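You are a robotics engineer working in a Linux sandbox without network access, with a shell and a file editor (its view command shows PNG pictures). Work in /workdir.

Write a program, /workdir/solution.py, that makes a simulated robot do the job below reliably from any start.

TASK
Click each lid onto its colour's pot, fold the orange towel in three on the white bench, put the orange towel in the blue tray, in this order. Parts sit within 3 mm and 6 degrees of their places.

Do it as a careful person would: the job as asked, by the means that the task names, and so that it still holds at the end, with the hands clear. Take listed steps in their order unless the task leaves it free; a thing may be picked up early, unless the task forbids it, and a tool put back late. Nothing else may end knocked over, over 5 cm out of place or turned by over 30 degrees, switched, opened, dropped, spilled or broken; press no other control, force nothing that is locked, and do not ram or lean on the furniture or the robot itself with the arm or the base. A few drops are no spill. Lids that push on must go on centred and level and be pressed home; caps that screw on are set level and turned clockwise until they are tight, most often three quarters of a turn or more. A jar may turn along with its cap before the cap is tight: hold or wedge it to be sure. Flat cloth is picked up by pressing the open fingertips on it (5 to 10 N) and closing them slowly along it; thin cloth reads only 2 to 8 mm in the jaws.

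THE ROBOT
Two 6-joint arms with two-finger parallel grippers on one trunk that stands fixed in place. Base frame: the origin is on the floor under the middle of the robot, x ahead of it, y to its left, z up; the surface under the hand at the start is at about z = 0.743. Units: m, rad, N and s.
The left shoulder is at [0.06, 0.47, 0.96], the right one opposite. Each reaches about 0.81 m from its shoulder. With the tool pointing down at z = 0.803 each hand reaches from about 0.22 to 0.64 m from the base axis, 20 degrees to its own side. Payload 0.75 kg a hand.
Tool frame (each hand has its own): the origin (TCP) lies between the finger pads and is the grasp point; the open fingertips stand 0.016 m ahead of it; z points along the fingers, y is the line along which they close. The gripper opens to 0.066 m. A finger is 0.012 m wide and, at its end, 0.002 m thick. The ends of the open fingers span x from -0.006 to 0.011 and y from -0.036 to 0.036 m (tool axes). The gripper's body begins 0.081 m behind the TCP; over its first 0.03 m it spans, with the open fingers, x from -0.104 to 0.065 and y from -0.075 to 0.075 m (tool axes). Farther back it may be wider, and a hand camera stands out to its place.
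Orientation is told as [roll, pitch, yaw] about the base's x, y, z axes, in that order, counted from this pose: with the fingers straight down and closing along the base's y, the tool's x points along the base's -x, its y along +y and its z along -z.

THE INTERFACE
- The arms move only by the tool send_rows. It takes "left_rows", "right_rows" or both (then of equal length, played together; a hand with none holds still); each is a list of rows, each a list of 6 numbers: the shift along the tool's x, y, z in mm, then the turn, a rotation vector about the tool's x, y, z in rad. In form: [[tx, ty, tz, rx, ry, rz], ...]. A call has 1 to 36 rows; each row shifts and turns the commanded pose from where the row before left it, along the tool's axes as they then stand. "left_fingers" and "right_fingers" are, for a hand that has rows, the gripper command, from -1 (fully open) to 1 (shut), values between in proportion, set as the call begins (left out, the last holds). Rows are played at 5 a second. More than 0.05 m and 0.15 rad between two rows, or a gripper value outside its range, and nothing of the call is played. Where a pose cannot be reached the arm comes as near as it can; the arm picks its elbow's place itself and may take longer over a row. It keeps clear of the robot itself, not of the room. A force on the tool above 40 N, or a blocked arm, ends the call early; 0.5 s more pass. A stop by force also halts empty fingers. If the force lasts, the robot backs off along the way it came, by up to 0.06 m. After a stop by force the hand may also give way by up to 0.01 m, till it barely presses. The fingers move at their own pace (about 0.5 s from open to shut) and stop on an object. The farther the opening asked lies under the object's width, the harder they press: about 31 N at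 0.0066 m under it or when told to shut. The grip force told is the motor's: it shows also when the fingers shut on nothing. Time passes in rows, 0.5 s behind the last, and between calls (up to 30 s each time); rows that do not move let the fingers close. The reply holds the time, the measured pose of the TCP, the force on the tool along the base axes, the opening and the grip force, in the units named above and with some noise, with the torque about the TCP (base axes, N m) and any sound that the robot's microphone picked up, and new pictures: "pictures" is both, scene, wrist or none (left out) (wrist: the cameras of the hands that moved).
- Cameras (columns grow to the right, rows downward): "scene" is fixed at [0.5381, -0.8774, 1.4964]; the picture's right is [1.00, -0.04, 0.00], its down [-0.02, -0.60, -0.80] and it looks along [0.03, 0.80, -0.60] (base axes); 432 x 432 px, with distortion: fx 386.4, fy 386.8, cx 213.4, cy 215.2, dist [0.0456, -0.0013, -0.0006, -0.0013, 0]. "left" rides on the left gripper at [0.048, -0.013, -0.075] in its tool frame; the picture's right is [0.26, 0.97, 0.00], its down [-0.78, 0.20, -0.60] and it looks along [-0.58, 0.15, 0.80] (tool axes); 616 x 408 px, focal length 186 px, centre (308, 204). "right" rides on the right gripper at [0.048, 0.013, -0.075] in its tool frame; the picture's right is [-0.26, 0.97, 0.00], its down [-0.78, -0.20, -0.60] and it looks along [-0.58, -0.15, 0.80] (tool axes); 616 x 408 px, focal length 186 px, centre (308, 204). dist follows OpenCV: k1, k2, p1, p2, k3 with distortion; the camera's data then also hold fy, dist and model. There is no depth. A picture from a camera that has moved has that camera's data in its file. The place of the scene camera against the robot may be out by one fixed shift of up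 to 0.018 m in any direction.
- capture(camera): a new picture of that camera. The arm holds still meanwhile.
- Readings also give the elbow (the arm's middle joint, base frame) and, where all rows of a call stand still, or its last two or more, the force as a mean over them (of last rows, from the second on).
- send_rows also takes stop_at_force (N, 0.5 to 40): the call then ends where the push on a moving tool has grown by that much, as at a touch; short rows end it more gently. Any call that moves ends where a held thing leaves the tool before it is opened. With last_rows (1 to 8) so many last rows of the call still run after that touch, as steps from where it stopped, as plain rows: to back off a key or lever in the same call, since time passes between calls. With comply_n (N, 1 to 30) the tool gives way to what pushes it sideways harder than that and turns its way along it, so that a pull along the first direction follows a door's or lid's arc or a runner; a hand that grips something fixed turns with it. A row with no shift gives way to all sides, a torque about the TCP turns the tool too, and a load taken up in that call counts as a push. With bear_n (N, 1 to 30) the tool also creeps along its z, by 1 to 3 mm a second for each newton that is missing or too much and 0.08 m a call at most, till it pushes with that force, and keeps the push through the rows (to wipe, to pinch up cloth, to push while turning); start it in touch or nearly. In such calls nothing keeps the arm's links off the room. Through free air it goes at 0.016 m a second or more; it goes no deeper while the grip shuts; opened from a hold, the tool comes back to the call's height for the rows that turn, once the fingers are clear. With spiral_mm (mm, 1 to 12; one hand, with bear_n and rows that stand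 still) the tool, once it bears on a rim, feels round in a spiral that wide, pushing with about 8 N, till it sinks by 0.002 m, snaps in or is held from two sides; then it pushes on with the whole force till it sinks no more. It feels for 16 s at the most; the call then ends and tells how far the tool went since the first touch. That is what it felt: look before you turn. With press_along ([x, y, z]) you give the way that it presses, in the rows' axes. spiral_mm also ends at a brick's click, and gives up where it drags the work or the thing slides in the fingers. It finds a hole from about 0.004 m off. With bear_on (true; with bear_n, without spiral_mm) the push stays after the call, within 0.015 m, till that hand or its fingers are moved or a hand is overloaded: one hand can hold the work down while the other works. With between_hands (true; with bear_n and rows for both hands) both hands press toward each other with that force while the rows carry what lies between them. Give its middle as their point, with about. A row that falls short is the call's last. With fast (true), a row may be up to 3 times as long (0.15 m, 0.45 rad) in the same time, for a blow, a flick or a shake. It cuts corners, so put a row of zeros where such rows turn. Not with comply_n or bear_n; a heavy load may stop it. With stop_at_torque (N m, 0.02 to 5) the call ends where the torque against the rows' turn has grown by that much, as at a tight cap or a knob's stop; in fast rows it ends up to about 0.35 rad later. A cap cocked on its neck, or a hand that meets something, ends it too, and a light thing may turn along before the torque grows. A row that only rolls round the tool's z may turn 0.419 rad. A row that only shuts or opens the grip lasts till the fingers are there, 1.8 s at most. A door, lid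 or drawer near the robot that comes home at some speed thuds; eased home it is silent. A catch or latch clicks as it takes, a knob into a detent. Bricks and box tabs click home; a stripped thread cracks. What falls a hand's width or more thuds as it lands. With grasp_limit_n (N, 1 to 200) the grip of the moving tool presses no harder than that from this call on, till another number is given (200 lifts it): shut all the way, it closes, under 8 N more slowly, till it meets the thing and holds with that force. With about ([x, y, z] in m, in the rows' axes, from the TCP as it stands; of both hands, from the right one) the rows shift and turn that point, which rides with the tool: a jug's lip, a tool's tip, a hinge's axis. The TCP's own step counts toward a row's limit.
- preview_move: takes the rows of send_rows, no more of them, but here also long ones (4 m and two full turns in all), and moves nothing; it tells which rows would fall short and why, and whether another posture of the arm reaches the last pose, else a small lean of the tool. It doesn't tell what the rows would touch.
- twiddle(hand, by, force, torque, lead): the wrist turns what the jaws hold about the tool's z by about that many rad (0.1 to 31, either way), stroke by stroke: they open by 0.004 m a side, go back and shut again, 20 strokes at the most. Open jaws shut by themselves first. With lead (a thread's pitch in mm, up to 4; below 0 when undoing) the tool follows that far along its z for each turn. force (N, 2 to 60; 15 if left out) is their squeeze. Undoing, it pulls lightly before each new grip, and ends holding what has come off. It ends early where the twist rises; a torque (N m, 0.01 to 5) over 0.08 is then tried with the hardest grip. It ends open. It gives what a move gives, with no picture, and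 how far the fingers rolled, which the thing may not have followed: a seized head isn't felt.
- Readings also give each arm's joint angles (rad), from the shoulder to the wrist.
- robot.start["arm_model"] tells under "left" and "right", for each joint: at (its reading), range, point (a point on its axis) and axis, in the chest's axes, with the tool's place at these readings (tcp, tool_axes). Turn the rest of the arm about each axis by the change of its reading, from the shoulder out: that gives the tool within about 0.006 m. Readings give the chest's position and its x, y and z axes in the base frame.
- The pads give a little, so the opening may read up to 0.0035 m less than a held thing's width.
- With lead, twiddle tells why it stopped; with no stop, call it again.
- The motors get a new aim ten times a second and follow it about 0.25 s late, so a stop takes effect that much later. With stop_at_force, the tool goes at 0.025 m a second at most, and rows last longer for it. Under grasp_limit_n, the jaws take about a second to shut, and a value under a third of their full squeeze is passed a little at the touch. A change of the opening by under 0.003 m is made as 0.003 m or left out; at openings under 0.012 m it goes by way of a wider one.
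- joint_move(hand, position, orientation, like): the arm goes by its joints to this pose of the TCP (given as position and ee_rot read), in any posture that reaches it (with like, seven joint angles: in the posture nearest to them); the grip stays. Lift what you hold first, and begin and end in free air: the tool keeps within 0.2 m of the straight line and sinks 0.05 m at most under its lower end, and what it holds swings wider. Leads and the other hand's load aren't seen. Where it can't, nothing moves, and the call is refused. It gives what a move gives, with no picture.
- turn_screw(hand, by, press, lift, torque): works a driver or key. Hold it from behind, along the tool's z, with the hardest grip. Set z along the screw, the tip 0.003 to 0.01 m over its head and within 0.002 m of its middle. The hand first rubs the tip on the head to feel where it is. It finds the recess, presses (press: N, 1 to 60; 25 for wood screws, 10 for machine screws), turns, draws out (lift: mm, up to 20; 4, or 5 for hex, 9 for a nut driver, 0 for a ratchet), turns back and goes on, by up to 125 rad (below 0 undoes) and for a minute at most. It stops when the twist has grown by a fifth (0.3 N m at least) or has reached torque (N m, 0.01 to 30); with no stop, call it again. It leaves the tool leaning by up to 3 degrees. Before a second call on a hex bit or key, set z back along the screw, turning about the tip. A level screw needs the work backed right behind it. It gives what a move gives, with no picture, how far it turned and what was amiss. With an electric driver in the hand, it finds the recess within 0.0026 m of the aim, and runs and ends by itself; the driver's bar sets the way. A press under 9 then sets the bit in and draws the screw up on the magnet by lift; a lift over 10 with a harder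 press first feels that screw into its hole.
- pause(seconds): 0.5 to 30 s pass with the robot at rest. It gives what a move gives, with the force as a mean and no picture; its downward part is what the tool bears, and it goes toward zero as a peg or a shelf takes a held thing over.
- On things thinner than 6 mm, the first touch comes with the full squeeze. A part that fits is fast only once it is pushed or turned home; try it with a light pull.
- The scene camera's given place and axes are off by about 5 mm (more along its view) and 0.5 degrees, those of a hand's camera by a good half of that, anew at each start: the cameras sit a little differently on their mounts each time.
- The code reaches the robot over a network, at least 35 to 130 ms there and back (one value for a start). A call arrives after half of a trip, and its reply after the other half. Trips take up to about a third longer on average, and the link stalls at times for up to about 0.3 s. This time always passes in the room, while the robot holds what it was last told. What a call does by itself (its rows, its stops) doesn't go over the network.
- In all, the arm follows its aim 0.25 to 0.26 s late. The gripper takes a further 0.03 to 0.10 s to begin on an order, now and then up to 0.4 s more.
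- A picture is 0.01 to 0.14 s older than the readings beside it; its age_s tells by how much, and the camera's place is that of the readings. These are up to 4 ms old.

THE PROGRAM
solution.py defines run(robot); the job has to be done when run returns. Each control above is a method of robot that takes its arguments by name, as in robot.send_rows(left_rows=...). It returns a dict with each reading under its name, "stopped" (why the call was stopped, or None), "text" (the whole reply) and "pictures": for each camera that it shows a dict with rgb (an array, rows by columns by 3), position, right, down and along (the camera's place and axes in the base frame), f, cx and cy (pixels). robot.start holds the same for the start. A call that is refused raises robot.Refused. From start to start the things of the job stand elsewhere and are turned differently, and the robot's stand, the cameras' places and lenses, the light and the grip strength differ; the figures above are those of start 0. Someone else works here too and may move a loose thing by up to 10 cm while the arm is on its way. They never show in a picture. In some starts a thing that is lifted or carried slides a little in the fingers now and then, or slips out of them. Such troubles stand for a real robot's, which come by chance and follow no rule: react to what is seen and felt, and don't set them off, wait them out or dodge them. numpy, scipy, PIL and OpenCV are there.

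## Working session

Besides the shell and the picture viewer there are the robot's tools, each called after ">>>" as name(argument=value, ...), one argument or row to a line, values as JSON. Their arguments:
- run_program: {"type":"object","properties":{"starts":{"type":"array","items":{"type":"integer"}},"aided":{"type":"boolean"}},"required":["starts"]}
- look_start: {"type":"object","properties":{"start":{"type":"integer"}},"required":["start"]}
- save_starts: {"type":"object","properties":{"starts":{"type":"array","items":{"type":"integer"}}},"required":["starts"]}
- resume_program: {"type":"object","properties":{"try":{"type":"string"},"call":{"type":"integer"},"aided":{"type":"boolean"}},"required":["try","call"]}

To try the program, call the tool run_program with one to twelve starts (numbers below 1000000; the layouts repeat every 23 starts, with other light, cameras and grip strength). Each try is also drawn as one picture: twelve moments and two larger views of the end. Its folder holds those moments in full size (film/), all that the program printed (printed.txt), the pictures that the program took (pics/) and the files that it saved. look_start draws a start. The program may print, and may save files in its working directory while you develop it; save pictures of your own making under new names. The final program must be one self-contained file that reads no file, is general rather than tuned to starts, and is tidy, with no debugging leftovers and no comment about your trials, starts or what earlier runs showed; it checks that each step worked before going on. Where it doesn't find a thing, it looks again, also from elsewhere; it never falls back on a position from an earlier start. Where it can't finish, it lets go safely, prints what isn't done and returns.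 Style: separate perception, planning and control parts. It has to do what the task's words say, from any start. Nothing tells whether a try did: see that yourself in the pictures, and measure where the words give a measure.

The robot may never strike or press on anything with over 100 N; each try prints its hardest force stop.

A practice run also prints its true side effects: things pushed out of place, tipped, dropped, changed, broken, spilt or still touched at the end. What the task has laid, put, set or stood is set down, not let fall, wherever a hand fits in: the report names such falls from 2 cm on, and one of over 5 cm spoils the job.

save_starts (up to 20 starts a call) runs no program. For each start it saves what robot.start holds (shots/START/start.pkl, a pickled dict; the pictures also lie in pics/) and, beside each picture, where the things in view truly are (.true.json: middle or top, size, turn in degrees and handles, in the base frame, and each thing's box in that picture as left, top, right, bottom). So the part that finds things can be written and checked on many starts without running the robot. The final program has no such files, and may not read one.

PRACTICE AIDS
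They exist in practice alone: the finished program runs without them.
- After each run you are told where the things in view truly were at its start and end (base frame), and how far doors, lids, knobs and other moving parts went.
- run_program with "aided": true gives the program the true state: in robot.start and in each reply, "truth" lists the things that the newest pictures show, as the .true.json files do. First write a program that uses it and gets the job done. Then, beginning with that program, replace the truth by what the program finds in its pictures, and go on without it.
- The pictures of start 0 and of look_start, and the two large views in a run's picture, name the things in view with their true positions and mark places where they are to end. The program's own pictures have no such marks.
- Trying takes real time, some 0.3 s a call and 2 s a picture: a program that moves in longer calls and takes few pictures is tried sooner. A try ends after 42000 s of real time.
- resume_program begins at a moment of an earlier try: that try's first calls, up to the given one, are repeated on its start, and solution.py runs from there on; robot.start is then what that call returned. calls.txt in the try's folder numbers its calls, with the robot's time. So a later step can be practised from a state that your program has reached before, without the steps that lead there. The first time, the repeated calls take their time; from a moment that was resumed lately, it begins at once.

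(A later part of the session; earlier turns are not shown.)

```bash
cd /workdir && wc -l src/*.py dev/*.py && cat dev/exp10.py dev/towel_trace.py
```

```text
    27 src/00_head.py
   166 src/10_kinematics.py
   138 src/20_camera.py
   151 src/30_fitting.py
   201 src/40_things.py
   216 src/43_towel.py
    87 src/45_survey.py
   118 src/55_planning.py
   175 src/57_cloth_planning.py
   219 src/60_control.py
    63 src/65_lookout.py
   245 src/70_lids.py
   173 src/75_hands.py
    39 dev/basic.py
    50 dev/blockgeo.py
     8 dev/ed.py
    42 dev/exp1.py
     9 dev/exp10.py
    14 dev/exp2.py
    38 dev/exp3.py
    56 dev/exp4.py
    10 dev/exp5.py
    23 dev/exp6.py
    40 dev/exp7.py
    69 dev/exp8.py
    21 dev/exp9.py
    19 dev/fing.py
    27 dev/fing2.py
    32 dev/fitkin.py
    29 dev/fric.py
    15 dev/hues.py
    40 dev/lib.py
    18 dev/mont.py
    26 dev/montage.py
     7 dev/plot.py
     7 dev/pv.py
    16 dev/stiff.py
     8 dev/t.py
     8 dev/t2.py
    15 dev/t_bench.py
    11 dev/t_bench2.py
    49 dev/t_cal.py
    15 dev/t_cal2.py
    22 dev/t_cal3.py
    28 dev/t_geo.py
    22 dev/t_hem.py
    15 dev/t_hook.py
    21 dev/t_job.py
    33 dev/t_model.py
    19 dev/t_plan.py
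    27 dev/t_play.py
     8 dev/t_spot.py
    20 dev/t_towel.py
    12 dev/t_track.py
    18 dev/t_track2.py
    14 dev/t_tray.py
    10 dev/t_tw0.py
    43 dev/towel_trace.py
    68 dev/trace.py
    12 dev/tv.py
    17 dev/tw.py
     2 dev/tw2.py
  3151 total
_v=dict(PINCH_WIDTH=[.046,.052,.06],PINCH_INSET=[0,.004,.01],RELEASE_HEIGHT=[.007,.012],SWEEP=[.025,.05])
VARY.update(lay=_v,fold=_v,stow=dict(STOW_INSET=[.003,.012,.022],RELEASE_HEIGHT=[.012],SWEEP=[.04]))
def run(robot):
    robot=Tap(robot); rig=Rig(robot); lo=Lookout(rig); lo.begin(); lo.find_tray()
    for J in (LidJob,TowelJob):
        J.MOVES=10
        try: J(lo).run()
        except Unfinished as e: print(e)
    rig.park(*rig.arms)
OP={'op':'start','par':{}}
_find=TowelJob.find
def find(s):
    t=_find(s);T=TAP.T('orange towel');z=s.survey.bench_z;u=s.survey.pose('bench').axes[:2,0];sh=t.sheet(u)
    if s.folds==2 and sh.length>sh.width: sh=t.sheet(across(u))
    C=np.array(T['own_corners']) if T else np.zeros((0,3))
    loc=np.c_[(C[:,:2]-sh.centre)@np.c_[sh.along,across(sh.along)],C[:,2]-z]
    TAP.say('SEE',OP['op'],OP['par'],'folds',s.folds,'%dx%d r%d'%(sh.length*1000,sh.width*1000,t.raggedness(sh)*1000),'whole',t.whole,T.get('lies_open'),'top',T and round((T['top_z']-z)*1000),str((loc*1000).round().astype(int).tolist()).replace(' ',''))
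    TAP.keep(kind='towel',cam='',op=OP['op'],par=dict(OP['par']),folds=s.folds,colour=(np.clip(t.view.colour*200,0,255)).astype(np.uint8),low=t.view.low,cell=t.view.cell,outline=t.outline,centre=t.centre,sheet=vars(sh),rag=t.raggedness(sh),C=C,loc=loc,T=T,z=z,u=u,site=OP.get('site'),tray=s.survey['tray'].copy())
    OP.update(op='none',par={});TAP.pause(seconds=.5);checkpoint(s.rig,'folds%d'%s.folds);return t
TowelJob.find=find
_pinch=ClothHands.pinch
def pinch(s,m):
    TAP.keep(kind='pinch',cam='',tools=[tuple(p[0]) for p in m.paths.values()],width=m.width)
    ok=_pinch(s,m);OP['par']['held']=[round(a.opening*1000,1) for a in m.paths] if ok else 0
    OP['par']['tilt']=[round(np.degrees(np.arccos(min(1,-p[0].axes[2,2])))) for p in m.paths.values()];TAP.say('PINCH',ok,[(a.name[0],a.opening,round(np.degrees(np.arccos(min(1,-p[0].axes[2,2]))))) for a,p in m.paths.items()]);return ok
ClothHands.pinch=pinch
_lg=ClothHands.let_go
def let_go(s,w):
    OP['par'].setdefault('op',[a.opening*1000 for a in w]);OP['par']['z']=[round((a.tip[2]-s.rig.survey.bench_z)*1000) for a in w];TAP.say('LETGO',[(a.name[0],a.opening,round((a.tip[2]-s.rig.survey.bench_z)*1000),a.force.round().tolist()) for a in w]);return _lg(s,w)
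ClothHands.let_go=let_go
spy(ClothHands,'carry',pre=False);spy(LidJob,'draw_block_near','push_block_back','put_back');spy(Rig,'unflip')
RNG=np.random.default_rng(START);VARY={}
for _n in('spread','shift','fold','stow'):
    def _g(s,*a,_f=getattr(TowelJob,_n),_n=_n):
        OP['op']=_n
        for k,v in VARY.get(_n,{}).items():
            globals()[k]=OP['par'][k]=float(RNG.choice(v))
            if k=='PRESS': ClothHands.PRESS=PRESS
        return _f(s,*a)
    setattr(TowelJob,_n,_g)
_pl=TowelJob.plan_lay
def plan_lay(s,holds):
    r=_pl(s,holds)
    if holds:
        h=holds[0];k='cone' if len(h.points)==1 else 'diag' if h.span>.3 else 'LAY' if r[2] else 'hem';TAP.say('PLAN',k,len(holds),round(r[0],2),h.points.round(3).tolist(),round(h.span,3))
        if r[1]: OP['op']=k;OP['site']=vars(s.site(TOWEL_LENGTH*2/3,TOWEL_WIDTH))
    return r
TowelJob.plan_lay=plan_lay
_td=ClothHands.touch_down
def touch_down(s,tools):
    n=TAP.n;r=_td(s,tools);OP['par']['touch']=[(round((a.tip[2]-s.rig.survey.bench_z)*1000),round(a.force[2]),round(float(np.degrees(a.pose.axes[2,1])),1)) for a in tools];TAP.say('TOUCH',TAP.n-n,OP['par']['touch']);return r
ClothHands.touch_down=touch_down
```

```bash
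cd /workdir && cat src/00_head.py src/43_towel.py
```

```text
import copy
import itertools
from dataclasses import dataclass
from typing import Callable

import cv2
import numpy as np
from scipy import ndimage
from scipy.linalg import block_diag
from scipy.spatial.transform import Rotation

NOMINAL_BENCH_Z, BENCH_HALF = 0.743, np.array([0.35, 0.6])

HUES = {"red": (-3, 17), "orange": (31, 17), "yellow": (58, 19), "green": (132, 28), "blue": (224, 22),
        "purple": (292, 28)}
LID_COLOURS = ("red", "yellow", "green", "blue", "purple")

LID_RADIUS, LID_HEIGHT = 0.0243, 0.016
POT_RIM_RADIUS, POT_RIM_WIDTH, POT_HEIGHT = 0.02025, 0.002, 0.054
POT_SPOTS = 0.055 * np.array([[0, 0, 0], [1, 1, 0], [-1, 1, 0], [-1, -1, 0], [1, -1, 0]])
SEATED_LID_TOP = 0.057
BLOCK_HALF, BLOCK_THICKNESS = np.array([0.085, 0.085]), 0.0175
TRAY_HALF, TRAY_HEIGHT, TRAY_FLOOR, TRAY_FOOT_INSET = np.array([0.184, 0.104]), 0.035, 0.004, 0.004
TOWEL_LENGTH, TOWEL_WIDTH, TOWEL_DIAGONAL, STRIPE_INSET = 0.38, 0.29, 0.478, 0.033
TIP_INSET = 0.014


# ======================================================================================
# Perception: the towel
# ======================================================================================

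@dataclass
class Hold:
    """One point or two by which to lift the towel, and the way into the cloth at each.

    `span` is the length of cloth between them and `drop` how far it will hang down. A hold is `clean` if it
    takes the two corners of a hem that lies out straight and whole.
    """
    points: np.ndarray
    inward: np.ndarray
    span: float
    drop: float
    clean: bool = False


@dataclass
class Sheet:
    """A rectangle of cloth; `along` is the way from one striped end toward the other."""
    centre: np.ndarray
    along: np.ndarray
    length: float
    width: float

    def point(self, ahead, aside):
        return self.centre + np.multiply.outer(ahead, self.along) + np.multiply.outer(aside, across(self.along))

    def turned(self, quarters):
        """The same rectangle with `along` turned by so many right angles."""
        sides = (self.width, self.length) if quarters % 2 else (self.length, self.width)
        return Sheet(self.centre, direction(heading(self.along) + quarters * np.pi / 2), *sides)

    def corners(self, end):
        return self.point(end * self.length / 2, np.array([-0.5, 0.5]) * self.width)


class Towel:
    """The towel as one picture shows it: its outline, counter-clockwise, and its white stripes."""

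    STEP, HEADINGS = 0.004, 12

    def __init__(self, view, mask):
        self.view, self.mask = view, mask
        self.area = mask.sum() * view.cell ** 2
        self.centre = view.grid[mask].mean(0)
        self.whole = bool(view.seen[morph(mask, cv2.MORPH_DILATE, 2)].all())
        self.depth = ndimage.distance_transform_edt(mask) * view.cell
        self.outline = self.trace()
        self.inward, self.bend, self.corners = self.find_corners()
        self.stripes = self.find_stripes()

    def trace(self):
        cells = max(cv2.findContours(self.mask.astype(np.uint8), cv2.RETR_EXTERNAL, cv2.CHAIN_APPROX_NONE)[0], key=len)
        points = self.view.place(cells[::int(np.sign(cv2.contourArea(cells, True))), 0])
        points = ndimage.gaussian_filter1d(points, 1.2, axis=0, mode="wrap")
        marks = np.cumsum(np.linalg.norm(points - np.roll(points, 1, 0), axis=1))
        wanted = np.linspace(0, marks[-1], round(marks[-1] / self.STEP), endpoint=False)
        return np.column_stack([np.interp(wanted, marks, values, period=marks[-1]) for values in points.T])

    def find_corners(self):
        """Along the outline, the way into the cloth and how sharply it bends; and where it bends most."""
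        points = self.outline
        before, after = unit(points - np.roll(points, 6, 0)), unit(np.roll(points, -6, 0) - points)
        bend = np.arctan2(np.sum(across(before) * after, 1), np.sum(before * after, 1))
        peaks = np.flatnonzero(bend == ndimage.maximum_filter1d(bend, 9, mode="wrap"))
        return across(unit(before + after)), bend, peaks[bend[peaks] >= min(0.45, np.median(bend[peaks]))]

    def find_stripes(self):
        """For each heading, a map of how clearly a pale band runs that way."""
        saturation = hsv(self.view.colour)[1]
        pale = np.clip(0.92 - saturation / np.median(saturation[self.mask]), 0, 0.4) / 0.4
        pale = (pale * morph(self.mask, cv2.MORPH_ERODE, 0.004 / self.view.cell)).astype(np.float32)
        x, y = np.meshgrid(*[np.arange(-16, 17) * self.view.cell] * 2)
        maps = []
        for c, s in map(direction, np.arange(self.HEADINGS) * np.pi / self.HEADINGS):
            window, aside = np.exp(-0.5 * ((c * x + s * y) / 0.009) ** 2), c * y - s * x
            bands = [window * (np.abs(aside - middle) < half) for middle, half in ((0, 0.007), (0.014, 0.004), (-0.014, 0.004))]
            band, *flanks = [cv2.filter2D(pale, -1, kernel / kernel.sum()) for kernel in bands]
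            maps.append(band - np.maximum(*flanks))
        maps = np.array(maps)
        return np.clip((maps - np.maximum(np.roll(maps, self.HEADINGS // 2, 0), 0) - 0.04) / 0.12, 0, 1)

    def striped(self, places, ways):
        """How clearly stripes run the given ways at the given places."""
        index = np.round(np.arctan2(ways[..., 1], ways[..., 0]) / np.pi * self.HEADINGS).astype(int) % self.HEADINGS
        cells = np.clip(np.round(self.view.cells(places)).astype(int), 0, np.array(self.mask.shape[::-1]) - 1)
        return self.stripes[index, cells[..., 1], cells[..., 0]]

    def hems(self, least_trust):
        """Holds on the stretches of the outline that run from corner to corner beside a stripe, the best first."""
        points, count = self.outline, len(self.outline)
        beside = np.max([self.striped(points + depth * self.inward, across(self.inward) + slant * self.inward)
                         for depth in np.arange(0.008, 0.05, 0.003) for slant in (-0.2, 0.2)], 0)
        options = []
        for ends in map(list, itertools.permutations(self.corners, 2)):
            stretch = (ends[0] + np.arange((ends[1] - ends[0]) % count + 1)) % count
            length, chord = len(stretch) * self.STEP / TOWEL_WIDTH, distance(*points[ends]) / TOWEL_WIDTH
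            trust = beside[stretch].mean()
            merit = length * (trust - 0.5) + 0.5 * chord - 4 * max(length - 1.04, 0) + 0.15 * np.minimum(self.bend[ends], 1.5).sum()
            if chord > 0.55 and length < 1.2 and trust > least_trust:
                options.append((-merit, stretch, trust))
        holds, used = [], np.zeros(count, bool)
        for _, stretch, trust in sorted(options, key=lambda option: option[0]):
            if not used[stretch[1:-1]].any():
                used[stretch] = True
                holds.append(self.hem_hold(stretch, trust))
        return holds

    def hem_hold(self, stretch, trust):
        ends, inset = stretch[[0, -1]], round(CORNER_INSET / self.STEP)
        chord = self.outline[ends[1]] - self.outline[ends[0]]
        span, drop = min(len(stretch) * self.STEP, TOWEL_WIDTH) - 2 * CORNER_INSET, TOWEL_LENGTH - PINCH_INSET - PINCH_WIDTH / 2
        inward = across(unit([chord, chord]))
        points = self.outline[stretch[[inset, -1 - inset]]] + PINCH_INSET * inward
        on_cloth = self.view.at(self.depth, points + PINCH_WIDTH / 2 * inward).min() > 0.006
        if abs(np.linalg.norm(chord) - TOWEL_WIDTH) < 0.025 and trust > 0.8 and on_cloth:
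            return Hold(points, inward, span, drop, True)
        return self.corner_hold(ends, span, drop)

    def corner_hold(self, corners, span, drop):
        return Hold(self.outline[corners] + TIP_INSET * self.inward[corners], self.inward[corners], span, drop)

    def diagonals(self):
        """A hold on two corners that lie so far apart that they must be opposite ones, if there are such."""
        ends = max(map(list, itertools.combinations(self.corners, 2)), key=lambda pair: distance(*self.outline[pair]))
        span = min(distance(*self.outline[ends]), TOWEL_DIAGONAL) - 2 * CORNER_INSET
        return [self.corner_hold(ends, span, TOWEL_DIAGONAL / 2)] if span > TOWEL_LENGTH else []

    def tips(self, origin):
        """Holds on single corners of the outline, the farthest from a place first."""
        order = np.argsort(-np.linalg.norm(self.outline[self.corners] - origin, axis=1))
        return [self.corner_hold([corner], 0.0, TOWEL_DIAGONAL - 2 * CORNER_INSET) for corner in self.corners[order[:3]]]

    def sheet(self, about_along):
        """The rectangle that the outline's straight parts follow, with `along` nearest to the given way."""
        points = self.outline
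        tangent = unit(np.roll(points, -8, 0) - np.roll(points, 8, 0))
        angles = np.arctan2(tangent[:, 1], tangent[:, 0])
        angle = np.angle(np.exp(4j * angles).sum()) / 4
        angle += np.median(wrap(angles - angle, np.pi / 2))
        along = direction(heading(about_along) + wrap(angle - heading(about_along), np.pi / 2))
        normals = np.array([along, across(along), -along, -across(along)])
        sides = [np.median((points @ normal)[np.argsort(across(tangent) @ normal)[:len(points) // 9]]) for normal in normals]
        return Sheet(sides @ normals / 2, along, sides[0] + sides[2], sides[1] + sides[3])

    def nearest(self, places):
        """For each place, the nearest point of the outline."""
        return self.outline[np.linalg.norm(self.outline - places[:, None], axis=-1).argmin(1)]

    def crossings(self, sheet, aside):
        """Where a line along the rectangle, this far from its middle, enters the cloth and leaves it."""
        line = sheet.point(np.arange(-0.25, 0.25, 0.001), aside)
        return line[np.flatnonzero(self.view.at(self.mask, line) > 0.5)[[0, -1]]]

    def inmost(self, place):
        """The point nearest to a place that has room for both fingers on the cloth."""
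        points = self.view.grid[self.depth >= min(0.04, self.depth.max())]
        return points[np.linalg.norm(points - place, axis=1).argmin()]

    def surround(self, margin):
        points = self.outline[::5] + margin * unit(self.outline[::5] - self.centre)
        return np.c_[points, np.full(len(points), self.view.z)]

    def lies_in(self, tray):
        return bool(outside(tray, TRAY_HALF, self.surround(0)).max() < 0)

    def touches(self, tray):
        return bool(outside(tray, TRAY_HALF, self.surround(0)).min() < 0)

    def folded_sheet(self, folds, about_along, slack):
        """The towel's rectangle if it looks as it should with one fold or with two; else None."""
        sheet = self.sheet(about_along)
        if folds == 2 and sheet.length > sheet.width:
            sheet = sheet.turned(1)
        misses = [abs(sheet.length - TOWEL_LENGTH * (3 - folds) / 3), abs(sheet.width - TOWEL_WIDTH), self.raggedness(sheet)]
        return sheet if max(misses) < slack else None

    def raggedness(self, sheet):
        """How far the outline strays from a rectangle at most, or falls short of one of its corners."""
        local = np.abs((self.outline - sheet.centre) @ np.column_stack([sheet.along, across(sheet.along)]))
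        corners = np.concatenate([sheet.corners(-1), sheet.corners(1)])
        return float(max(np.abs(np.max(local - [sheet.length / 2, sheet.width / 2], 1)).max(),
                         np.linalg.norm(self.nearest(corners) - corners, axis=1).max()))

    def stripe_across(self, sheet, ahead, slack=0.02):
        """The share of a rectangle's width along which a stripe shows at about the given place."""
        places = sheet.point(ahead + np.linspace(-slack, slack, 15)[:, None], np.linspace(-0.47, 0.47, 48) * sheet.width)
        return float(np.mean(self.striped(places, across(sheet.along)).max(0) > 0.5))


def outside(box, half, points):
    """How far points lie outside a level rectangle, seen from above; below zero inside it."""
    return np.max(np.abs(box.local(points)[..., :2]) - half, axis=-1)


def towel_mask(view, bench):
    """The largest orange patch on the bench, with its stripes and stains; None if there is none."""
    on_bench = np.all(np.abs((view.grid - bench.position[:2]) @ bench.axes[:2, :2]) < BENCH_HALF + 0.003, -1)
    orange = has_hue(view.colour, "orange", 0.4, 0.33) & view.seen & on_bench
    orange = morph(morph(orange, cv2.MORPH_OPEN, 0.002 / view.cell), cv2.MORPH_CLOSE, 0.012 / view.cell)
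    patches = [patch for patch in regions(orange, 0.005 / view.cell ** 2) if np.median(view.colour[patch].max(-1)) > 0.5]
    return ndimage.binary_fill_holes(patches[0]) if patches else None


def see_towel(picture, bench, height=0.003):
    z = bench.position[2] + height
    view = TopView(picture, z, cell=0.004)
    mask = towel_mask(view, bench)
    if mask is not None:
        view = TopView(picture, z, view.grid[mask].min(0) - 0.04, view.grid[mask].max(0) + 0.04, 0.0015)
        mask = towel_mask(view, bench)
    return None if mask is None else Towel(view, mask)
```

```bash
cd /workdir && cat src/57_cloth_planning.py src/75_hands.py
```

```text
# ======================================================================================
# Planning: moves with pinched cloth
# ======================================================================================

PINCH_WIDTH, PINCH_INSET, CORNER_INSET, RELEASE_WIDTH = 0.052, 0.004, 0.02, 0.016
RELEASE_HEIGHT, SWEEP, DRAG = 0.012, 0.04, 0.03
STOW_INSET, STOW_WIDTH = 0.01, 0.06


@dataclass
class Pull:
    """One hand's part in a move: where it pinches, along which heading its jaws close, and where it goes.

    Each row of `way` holds x, y, the height above the bench and how far the hand has turned. The jaws open
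    before the last two rows, which stroke the pinched edge out flat and take the hand away.
    """
    point: np.ndarray
    line: float
    way: list
    width: float
    neat: bool = True


@dataclass
class ClothMove:
    """For each hand that takes part, its poses from the pinch on."""
    paths: dict
    width: float


def stop(place, height, turned=0.0):
    return [*place, height, turned]


def release_way(place, height, forward, turned=0.0):
    return [stop(place, height, turned), stop(place + SWEEP * forward, height, turned),
            stop(place + SWEEP * forward, height + 0.07, turned)]


def least_leaning(survey, kinematics, poses, opening):
    """Of poses that lean more and more, the first without strain, else the least strained; with its strain."""
    options = []
    for tool in poses:
        options.append((strain(survey, kinematics, tool) + 200 * max(0.004 - finger_clearance(survey, tool, opening), 0), tool))
        if options[-1][0] == 0:
            break
    return cheapest(options)


def pinch_options(survey, kinematics, pull):
    """The best poses for a pinch: for each, its cost, its heading and the tilts allowed from there on."""
    start, pinches = at_height(pull.point, survey.bench_z), []
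    for yaw, least_tilt in itertools.product(pull.line + np.radians(np.arange(0, 360, 15)), (0, 24)):
        tilts = np.radians(np.arange(least_tilt, 81, 6))
        cost, tool = least_leaning(survey, kinematics, (tool_pose(start, yaw, tilt) for tilt in tilts[tilts < 0.75]), pull.width)
        tips = tool.place(FINGERTIP + np.outer([-0.5, 0.5], [0, pull.width, 0]))
        cost += 200 * max(outside(survey.pose("bench"), BENCH_HALF, tips).max() + 0.002, 0)
        cost += (3.0 if pull.neat else 0.6) * wrap(yaw - pull.line - np.pi / 2, np.pi) ** 2 + 0.6 * (1 + tool.axes[2, 2])
        pinches.append((cost + 0.05 * abs(wrap(yaw - heading(start - kinematics.shoulder))), yaw, tilts, tool))
    return sorted(pinches, key=lambda pinch: pinch[0])[:16]


def pull_options(survey, kinematics, pull):
    """The ways in which one arm can make a pull: for each, its cost, its poses and the room that it takes."""
    options = []
    for cost, yaw, tilts, tool in pinch_options(survey, kinematics, pull):
        poses, worst = [tool], 0.0
        for x, y, height, turned in pull.way:
            tip = np.array([x, y, survey.bench_z + height])
            outward = heading(tip - kinematics.shoulder)
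            tools = (tool_pose(tip, outward, tilt, yaw + turned - outward) for tilt in tilts)
            burden, tool = least_leaning(survey, kinematics, tools, RELEASE_WIDTH)
            unwinds = np.abs(kinematics.inverse(*tool) - kinematics.inverse(*poses[-1])).max() > np.pi
            worst = max(worst, 0.5 * burden + 20 * unwinds)
            poses.append(tool)
        passed = [a.toward(b, share) for a, b in zip(poses, poses[1:]) for share in (0, 0.33, 0.67)]
        options.append((cost + worst, poses, np.array([arm_balls(kinematics, pose) for pose in passed])))
    return options


def arm_balls(kinematics, tool):
    """Balls that fill the forearm and the hand: for each, its centre and its radius."""
    elbow, wrist = kinematics.frames(kinematics.inverse(*tool))[1][2:4]
    return np.r_[np.c_[np.linspace(elbow, wrist, 8), np.full(8, 0.04)], np.c_[tool.place(HAND_BALLS[:, :3]), HAND_BALLS[:, 3]]]


def crowding(one, other):
    """Zero where the balls of two arms keep clear of each other all along their paths; more the nearer they come."""
    one, other = one[:, :, None], other[:, None]
    return 100 * max(0.02 - np.min(np.linalg.norm((one - other)[..., :3], axis=-1) - (one + other)[..., 3]), 0)


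def plan_pulls(survey, pulls):
    """The cost and the move for one arm's pull, or for the pulls that both make together."""
    plans = []
    for options in itertools.product(*[pull_options(survey, arm.kinematics, pull) for arm, pull in pulls.items()]):
        costs, paths, balls = zip(*options)
        move = ClothMove(dict(zip(pulls, paths)), max(pull.width for pull in pulls.values()))
        plans.append((sum(costs) + (crowding(*balls) if len(balls) == 2 else 0), move))
    return cheapest(plans)


def plan_site(survey, shoulders, length, width):
    """A rectangle on the bench for the towel: back from the edge, clear of tray and block, near both shoulders."""
    bench = survey.pose("bench")
    edge = rectangle(np.array([length / 2 + 0.02, width / 2]), 10, 0)[0]
    options = []
    for margin, aside in itertools.product(np.arange(0.05, 0.11, 0.01), np.arange(-0.4, 0.4, 0.005)):
        site = Sheet(bench.place([margin + length / 2 - BENCH_HALF[0], aside, 0])[:2], bench.axes[:2, 0], length, width)
        points = np.c_[site.point(*edge.T[:2]), np.full(len(edge), survey.bench_z)]
        gaps = [outside(survey.pose(name), half, points).min() for name, half, _ in OBSTACLES if name in survey]
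        reaches = [np.linalg.norm(site.corners(1) - shoulder[:2], axis=1).min() for shoulder in shoulders]
        cost = sum(max(reach - 0.5, 0) ** 2 + 6 * max(reach - 0.7, 0) for reach in reaches) + 1.5 * abs(margin - 0.08)
        cost += sum(0.3 * max(0.08 - gap, 0) + 2 * max(0.055 - gap, 0) + 30 * max(0.02 - gap, 0) for gap in gaps)
        options.append((cost, site))
    return cheapest(options)[1]


def laying_pulls(hold, site, sense, fold):
    """Lifts the towel till it hangs and draws it out along the site; with `fold`, the last third is then laid back.

    `sense` tells which of the hold's points goes to the site's right; that pull comes first.
    """
    points, lines = hold.points[::sense], hold.inward[::sense]
    facing = across(points[1] - points[0]) if len(points) == 2 else lines[0]
    turned = wrap(heading(-site.along) - heading(facing))
    profile = [(-DRAG - 0.01, min(hold.drop + 0.08, 0.48)), (-DRAG, hold.drop)]
    if fold:
        profile += [(hold.drop - 0.043, 0.1), (site.length - 0.013, 0.1), (site.length - 0.06, 0.06)]
        end, forward = TOWEL_LENGTH * 4 / 3 - hold.drop + 0.006, -site.along
    else:
        profile += [(site.length - 0.06, 0.07)]
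        end, forward = site.length - 0.02, 0.6 * site.along
    pulls = []
    for point, line, aside in zip(points, lines, np.array([-0.5, 0.5]) * hold.span):
        foot = site.point(-site.length / 2, aside)
        way = [stop(point, 0.09), stop((point + foot) / 2, 0.8 * hold.drop, turned / 2)]
        way += [stop(foot + ahead * site.along, height, turned) for ahead, height in profile]
        way += release_way(foot + end * site.along, RELEASE_HEIGHT, forward, turned)
        pulls.append(Pull(point, heading(line), way, PINCH_WIDTH, hold.clean))
    return pulls


def folding_pulls(towel, sheet):
    """Carries the free hem over onto the first crease, in an arc low enough not to drag the rest along."""
    pulls = []
    for aside in np.array([-1, 1]) * (sheet.width / 2 - CORNER_INSET):
        hem, crease = towel.crossings(sheet, aside)
        point, end = hem + PINCH_INSET * sheet.along, crease - (PINCH_INSET + PINCH_WIDTH - 0.008) * sheet.along
        radius = distance(point, end) / 2
        way = [stop(point + share * (end - point), rise * radius) for share, rise in ((0.1, 0.45), (0.5, 0.88), (0.85, 0.55))]
        pulls.append(Pull(point, heading(sheet.along), way + release_way(end, RELEASE_HEIGHT + 0.003, sheet.along), PINCH_WIDTH))
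    return pulls


def shifting_pull(point, end, height):
    """Takes a point of the cloth to another place at the given height, and the rest of it along."""
    forward = unit(end - point)
    way = [stop(point, height), stop(end - 0.5 * height * forward, height)] + release_way(end, 0.025, 0.1 * forward)
    return Pull(point, heading(forward), way, PINCH_WIDTH, False)


def stowing_pull(sheet, end, tray, sense):
    """Peels the folded towel up by one open end, turns it as it hangs and lays it along the tray."""
    inward, forward = -end * across(sheet.along), sense * tray.axes[:2, 0]
    point, hanging = sheet.point(0, end * (sheet.width / 2 - STOW_INSET)), TOWEL_WIDTH - STOW_INSET - STOW_WIDTH / 2
    turned = wrap(heading(-forward) - heading(inward))
    foot, aloft = tray.position[:2] - TOWEL_WIDTH / 2 * forward, hanging + TRAY_HEIGHT + 0.03
    way = [stop(point + 0.02 * inward, 0.08), stop(point + 0.12 * inward, 0.22), stop(point + 0.16 * inward, aloft),
           stop((point + foot) / 2, aloft, turned / 2), stop(foot, aloft, turned), stop(foot - 0.012 * forward, hanging + 0.005, turned),
           stop(foot + (hanging - 0.035) * forward, 0.07, turned)]
    return Pull(point, heading(inward), way + release_way(foot + hanging * forward, TRAY_FLOOR + RELEASE_HEIGHT + 0.003, 0.8 * forward, turned),
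                STOW_WIDTH)


# ======================================================================================
# Control: the towel
# ======================================================================================

class ClothHands:
    """Pinches cloth off the bench, carries it and lets go of it, with one hand or with both."""

    PRESS, SPEED = 8.0, 0.14

    def __init__(self, rig):
        self.rig = rig

    def pinch(self, move):
        rig, tools = self.rig, {arm: poses[0] for arm, poses in move.paths.items()}
        rig.park(*rig.arms)
        if not rig.travel({arm: tool.raised(0.025) for arm, tool in tools.items()}, opening=move.width):
            return False
        if self.touch_down(tools):
            rig.grip(tools, 0.0)
        for arm in tools:
            arm.push = np.zeros(3)
        rig.move({arm: [tool.raised(0.025)] for arm, tool in tools.items()})
        if all(arm.holds_cloth for arm in tools):
            return True
        self.let_go({arm: [tool.raised(0.08)] for arm, tool in tools.items()})
        return False

    def touch_down(self, tools):
        """Lets the hands sink under a light push till they rest on something."""
        for arm in tools:
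            arm.push = -UP * self.PRESS
        heights = {arm: 0.017 for arm in tools}
        for _ in range(6):
            if not self.rig.move({arm: [tool.raised(heights[arm] - 0.0006)] for arm, tool in tools.items()}, free=False):
                return False
            before, heights = heights, {arm: max(arm.pose.position[2] - tool.position[2], -0.01) for arm, tool in tools.items()}
            if all(before[arm] - heights[arm] < 0.0015 and before[arm] < 0.017 for arm in tools):
                break
        return True

    def carry(self, move):
        """Sets the cloth down at the end of its way even if a hand loses it; False if one does."""
        ways = {arm: poses[1:-2] for arm, poses in move.paths.items()}
        if not self.rig.move(ways, speed=self.SPEED, free=False):
            self.rig.move({arm: poses[-2:] for arm, poses in ways.items()}, speed=self.SPEED, free=False)
        kept = all(arm.holds_cloth for arm in ways)
        self.let_go({arm: poses[-2:] for arm, poses in move.paths.items()})
        return kept

    def let_go(self, ways):
        self.rig.grip(ways, RELEASE_WIDTH, rest=0)
        self.rig.move(ways, speed=0.08)


class TowelJob:
    """Shakes the towel out, folds it like a letter and lays it in the tray; it looks after every move."""

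    MOVES, FEASIBLE = 30, 2.5

    def __init__(self, lookout):
        self.lookout, self.rig, self.survey = lookout, lookout.rig, lookout.survey
        self.hands, self.arms = ClothHands(self.rig), (self.rig.right, self.rig.left)
        self.folds, self.slack = 0, 0.018
        self.released, self.area_to_beat, self.shifted, self.misses = None, 0.0, False, 0

    def run(self):
        for _ in range(self.MOVES):
            towel = self.find()
            sheet = self.folds and towel.folded_sheet(self.folds, self.survey.pose("bench").axes[:2, 0], self.slack)
            if not sheet:
                self.slack += 0.003 * bool(self.folds)
                self.folds = 0
                self.spread(towel)
            elif self.folds == 1:
                self.fold(towel, sheet)
            elif towel.lies_in(self.survey.pose("tray")):
                return
            else:
                self.stow(sheet)
        raise Unfinished("the towel is not in the tray" if self.folds == 2 else "the towel is neither folded nor in the tray")

    def find(self):
        """The whole towel, seen from near by."""
        self.rig.park(*self.arms)
        overview = self.lookout.look()
        self.lookout.sight_tray(overview)
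        for picture in itertools.chain([overview], *map(self.lookout.pictures, self.arms)):
            towel = see_towel(picture, self.survey.pose("bench"))
            for margin in (0.03, 0.05, 0.08):
                if towel and not (towel.whole and margin > 0.03):
                    arm = self.nearer_arm(towel.centre)
                    self.rig.park(self.rig.other(arm))
                    towel = see_towel(self.lookout.look_at(arm, towel.surround(margin)), self.survey.pose("bench"))
            if towel:
                return towel
        raise Unfinished("the orange towel was not found")

    def nearer_arm(self, place):
        return min(self.arms, key=lambda arm: distance(arm.kinematics.shoulder[:2], place))

    def plan(self, pulls):
        """One pull goes to either arm; of two, the one that ends farther right goes to the right arm."""
        if len(pulls) == 1:
            return cheapest(plan_pulls(self.survey, {arm: pulls[0]}) for arm in self.arms)
        return plan_pulls(self.survey, dict(zip(self.arms, sorted(pulls, key=lambda pull: pull.way[-1][1]))))

    def site(self, length, width):
        return plan_site(self.survey, [arm.kinematics.shoulder for arm in self.arms], length, width)

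    def perform(self, move):
        """False if the pinch missed."""
        self.misses = 0 if self.hands.pinch(move) else self.misses + 1
        if not self.misses:
            self.hands.carry(move)
            self.released = np.mean([arm.tip[:2] for arm in move.paths], axis=0)
        return not self.misses

    def spread(self, towel):
        """One move toward a flat towel. Drawn out by one corner it shows the opposite one, drawn out by those two
        it shows its hems, and drawn out by a hem it lies flat."""
        gaining = towel.area > self.area_to_beat and self.misses < 3
        hems = towel.hems(0.5 if self.released is None else 0.68) if gaining else []
        tips = towel.tips(towel.centre if self.released is None else self.released)
        for holds in (hems, towel.diagonals() if self.misses < 3 else [], tips[self.misses // 4:]):
            cost, move, folds = self.plan_lay(holds)
            if cost < self.FEASIBLE:
                if self.perform(move):
                    self.folds, self.shifted = folds, False
                    self.area_to_beat = min(1.1 * towel.area, 0.55 * TOWEL_LENGTH * TOWEL_WIDTH) if holds is hems else 0.0
                return
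            if holds and not self.shifted:
                return self.shift(towel, holds[0].points.mean(0))
        self.shift(towel, towel.centre)

    def plan_lay(self, holds):
        """The cost, the move and the number of folds that it makes, for the first hold that can be laid out."""
        site = self.site(TOWEL_LENGTH * 2 / 3, TOWEL_WIDTH)
        choices = [(hold, [site], 1) for hold in holds if hold.clean and hold.inward[0] @ site.along > 0]
        for hold in holds:
            if len(hold.points) == 1:
                site, quarters = self.site(0.15, hold.drop + 0.02), (1, 3)
            else:
                site, quarters = self.site(hold.drop, max(hold.span + 2 * CORNER_INSET, TOWEL_WIDTH)), (0, 2) if hold.span > TOWEL_WIDTH else (0,)
            choices.append((hold, [site.turned(quarter) for quarter in quarters], 0))
        for hold, sites, folds in choices:
            cost, move = cheapest(self.plan(laying_pulls(hold, site, sense, folds))
                                  for site in sites for sense in (1, -1)[:len(hold.points)])
            if cost < self.FEASIBLE:
                return cost, move, folds
        return np.inf, None, 0

    def shift(self, towel, wanted):
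        """Slides the towel, or lifts it out of the tray, so that a wanted part of it comes within easy reach."""
        tray, goal = self.survey.pose("tray"), self.site(TOWEL_LENGTH * 2 / 3, TOWEL_WIDTH).centre
        height = 0.3 if towel.touches(tray) else 0.02
        points = [towel.inmost(towel.centre + offset[:2]) for offset in [np.zeros(2), *circle(0.08, 6)[0]]]
        plans = [self.plan([shifting_pull(point, goal + 0.5 * (towel.centre - wanted) + point - towel.centre, height)]) for point in points]
        move = cheapest((cost + 5 * distance(point, towel.centre), move) for point, (cost, move) in zip(points, plans))[1]
        self.shifted = self.perform(move)

    def fold(self, towel, sheet):
        cost, move = self.plan(folding_pulls(towel, sheet))
        if cost > self.FEASIBLE or self.misses > 2:
            self.folds = 0
        elif self.perform(move):
            self.folds = 2

    def stow(self, sheet):
        self.lookout.sight_tray(self.lookout.look_into_tray())
        tray = self.survey.pose("tray")
        self.perform(cheapest(self.plan([stowing_pull(sheet, end, tray, sense)]) for end in (-1, 1) for sense in (-1, 1))[1])
```

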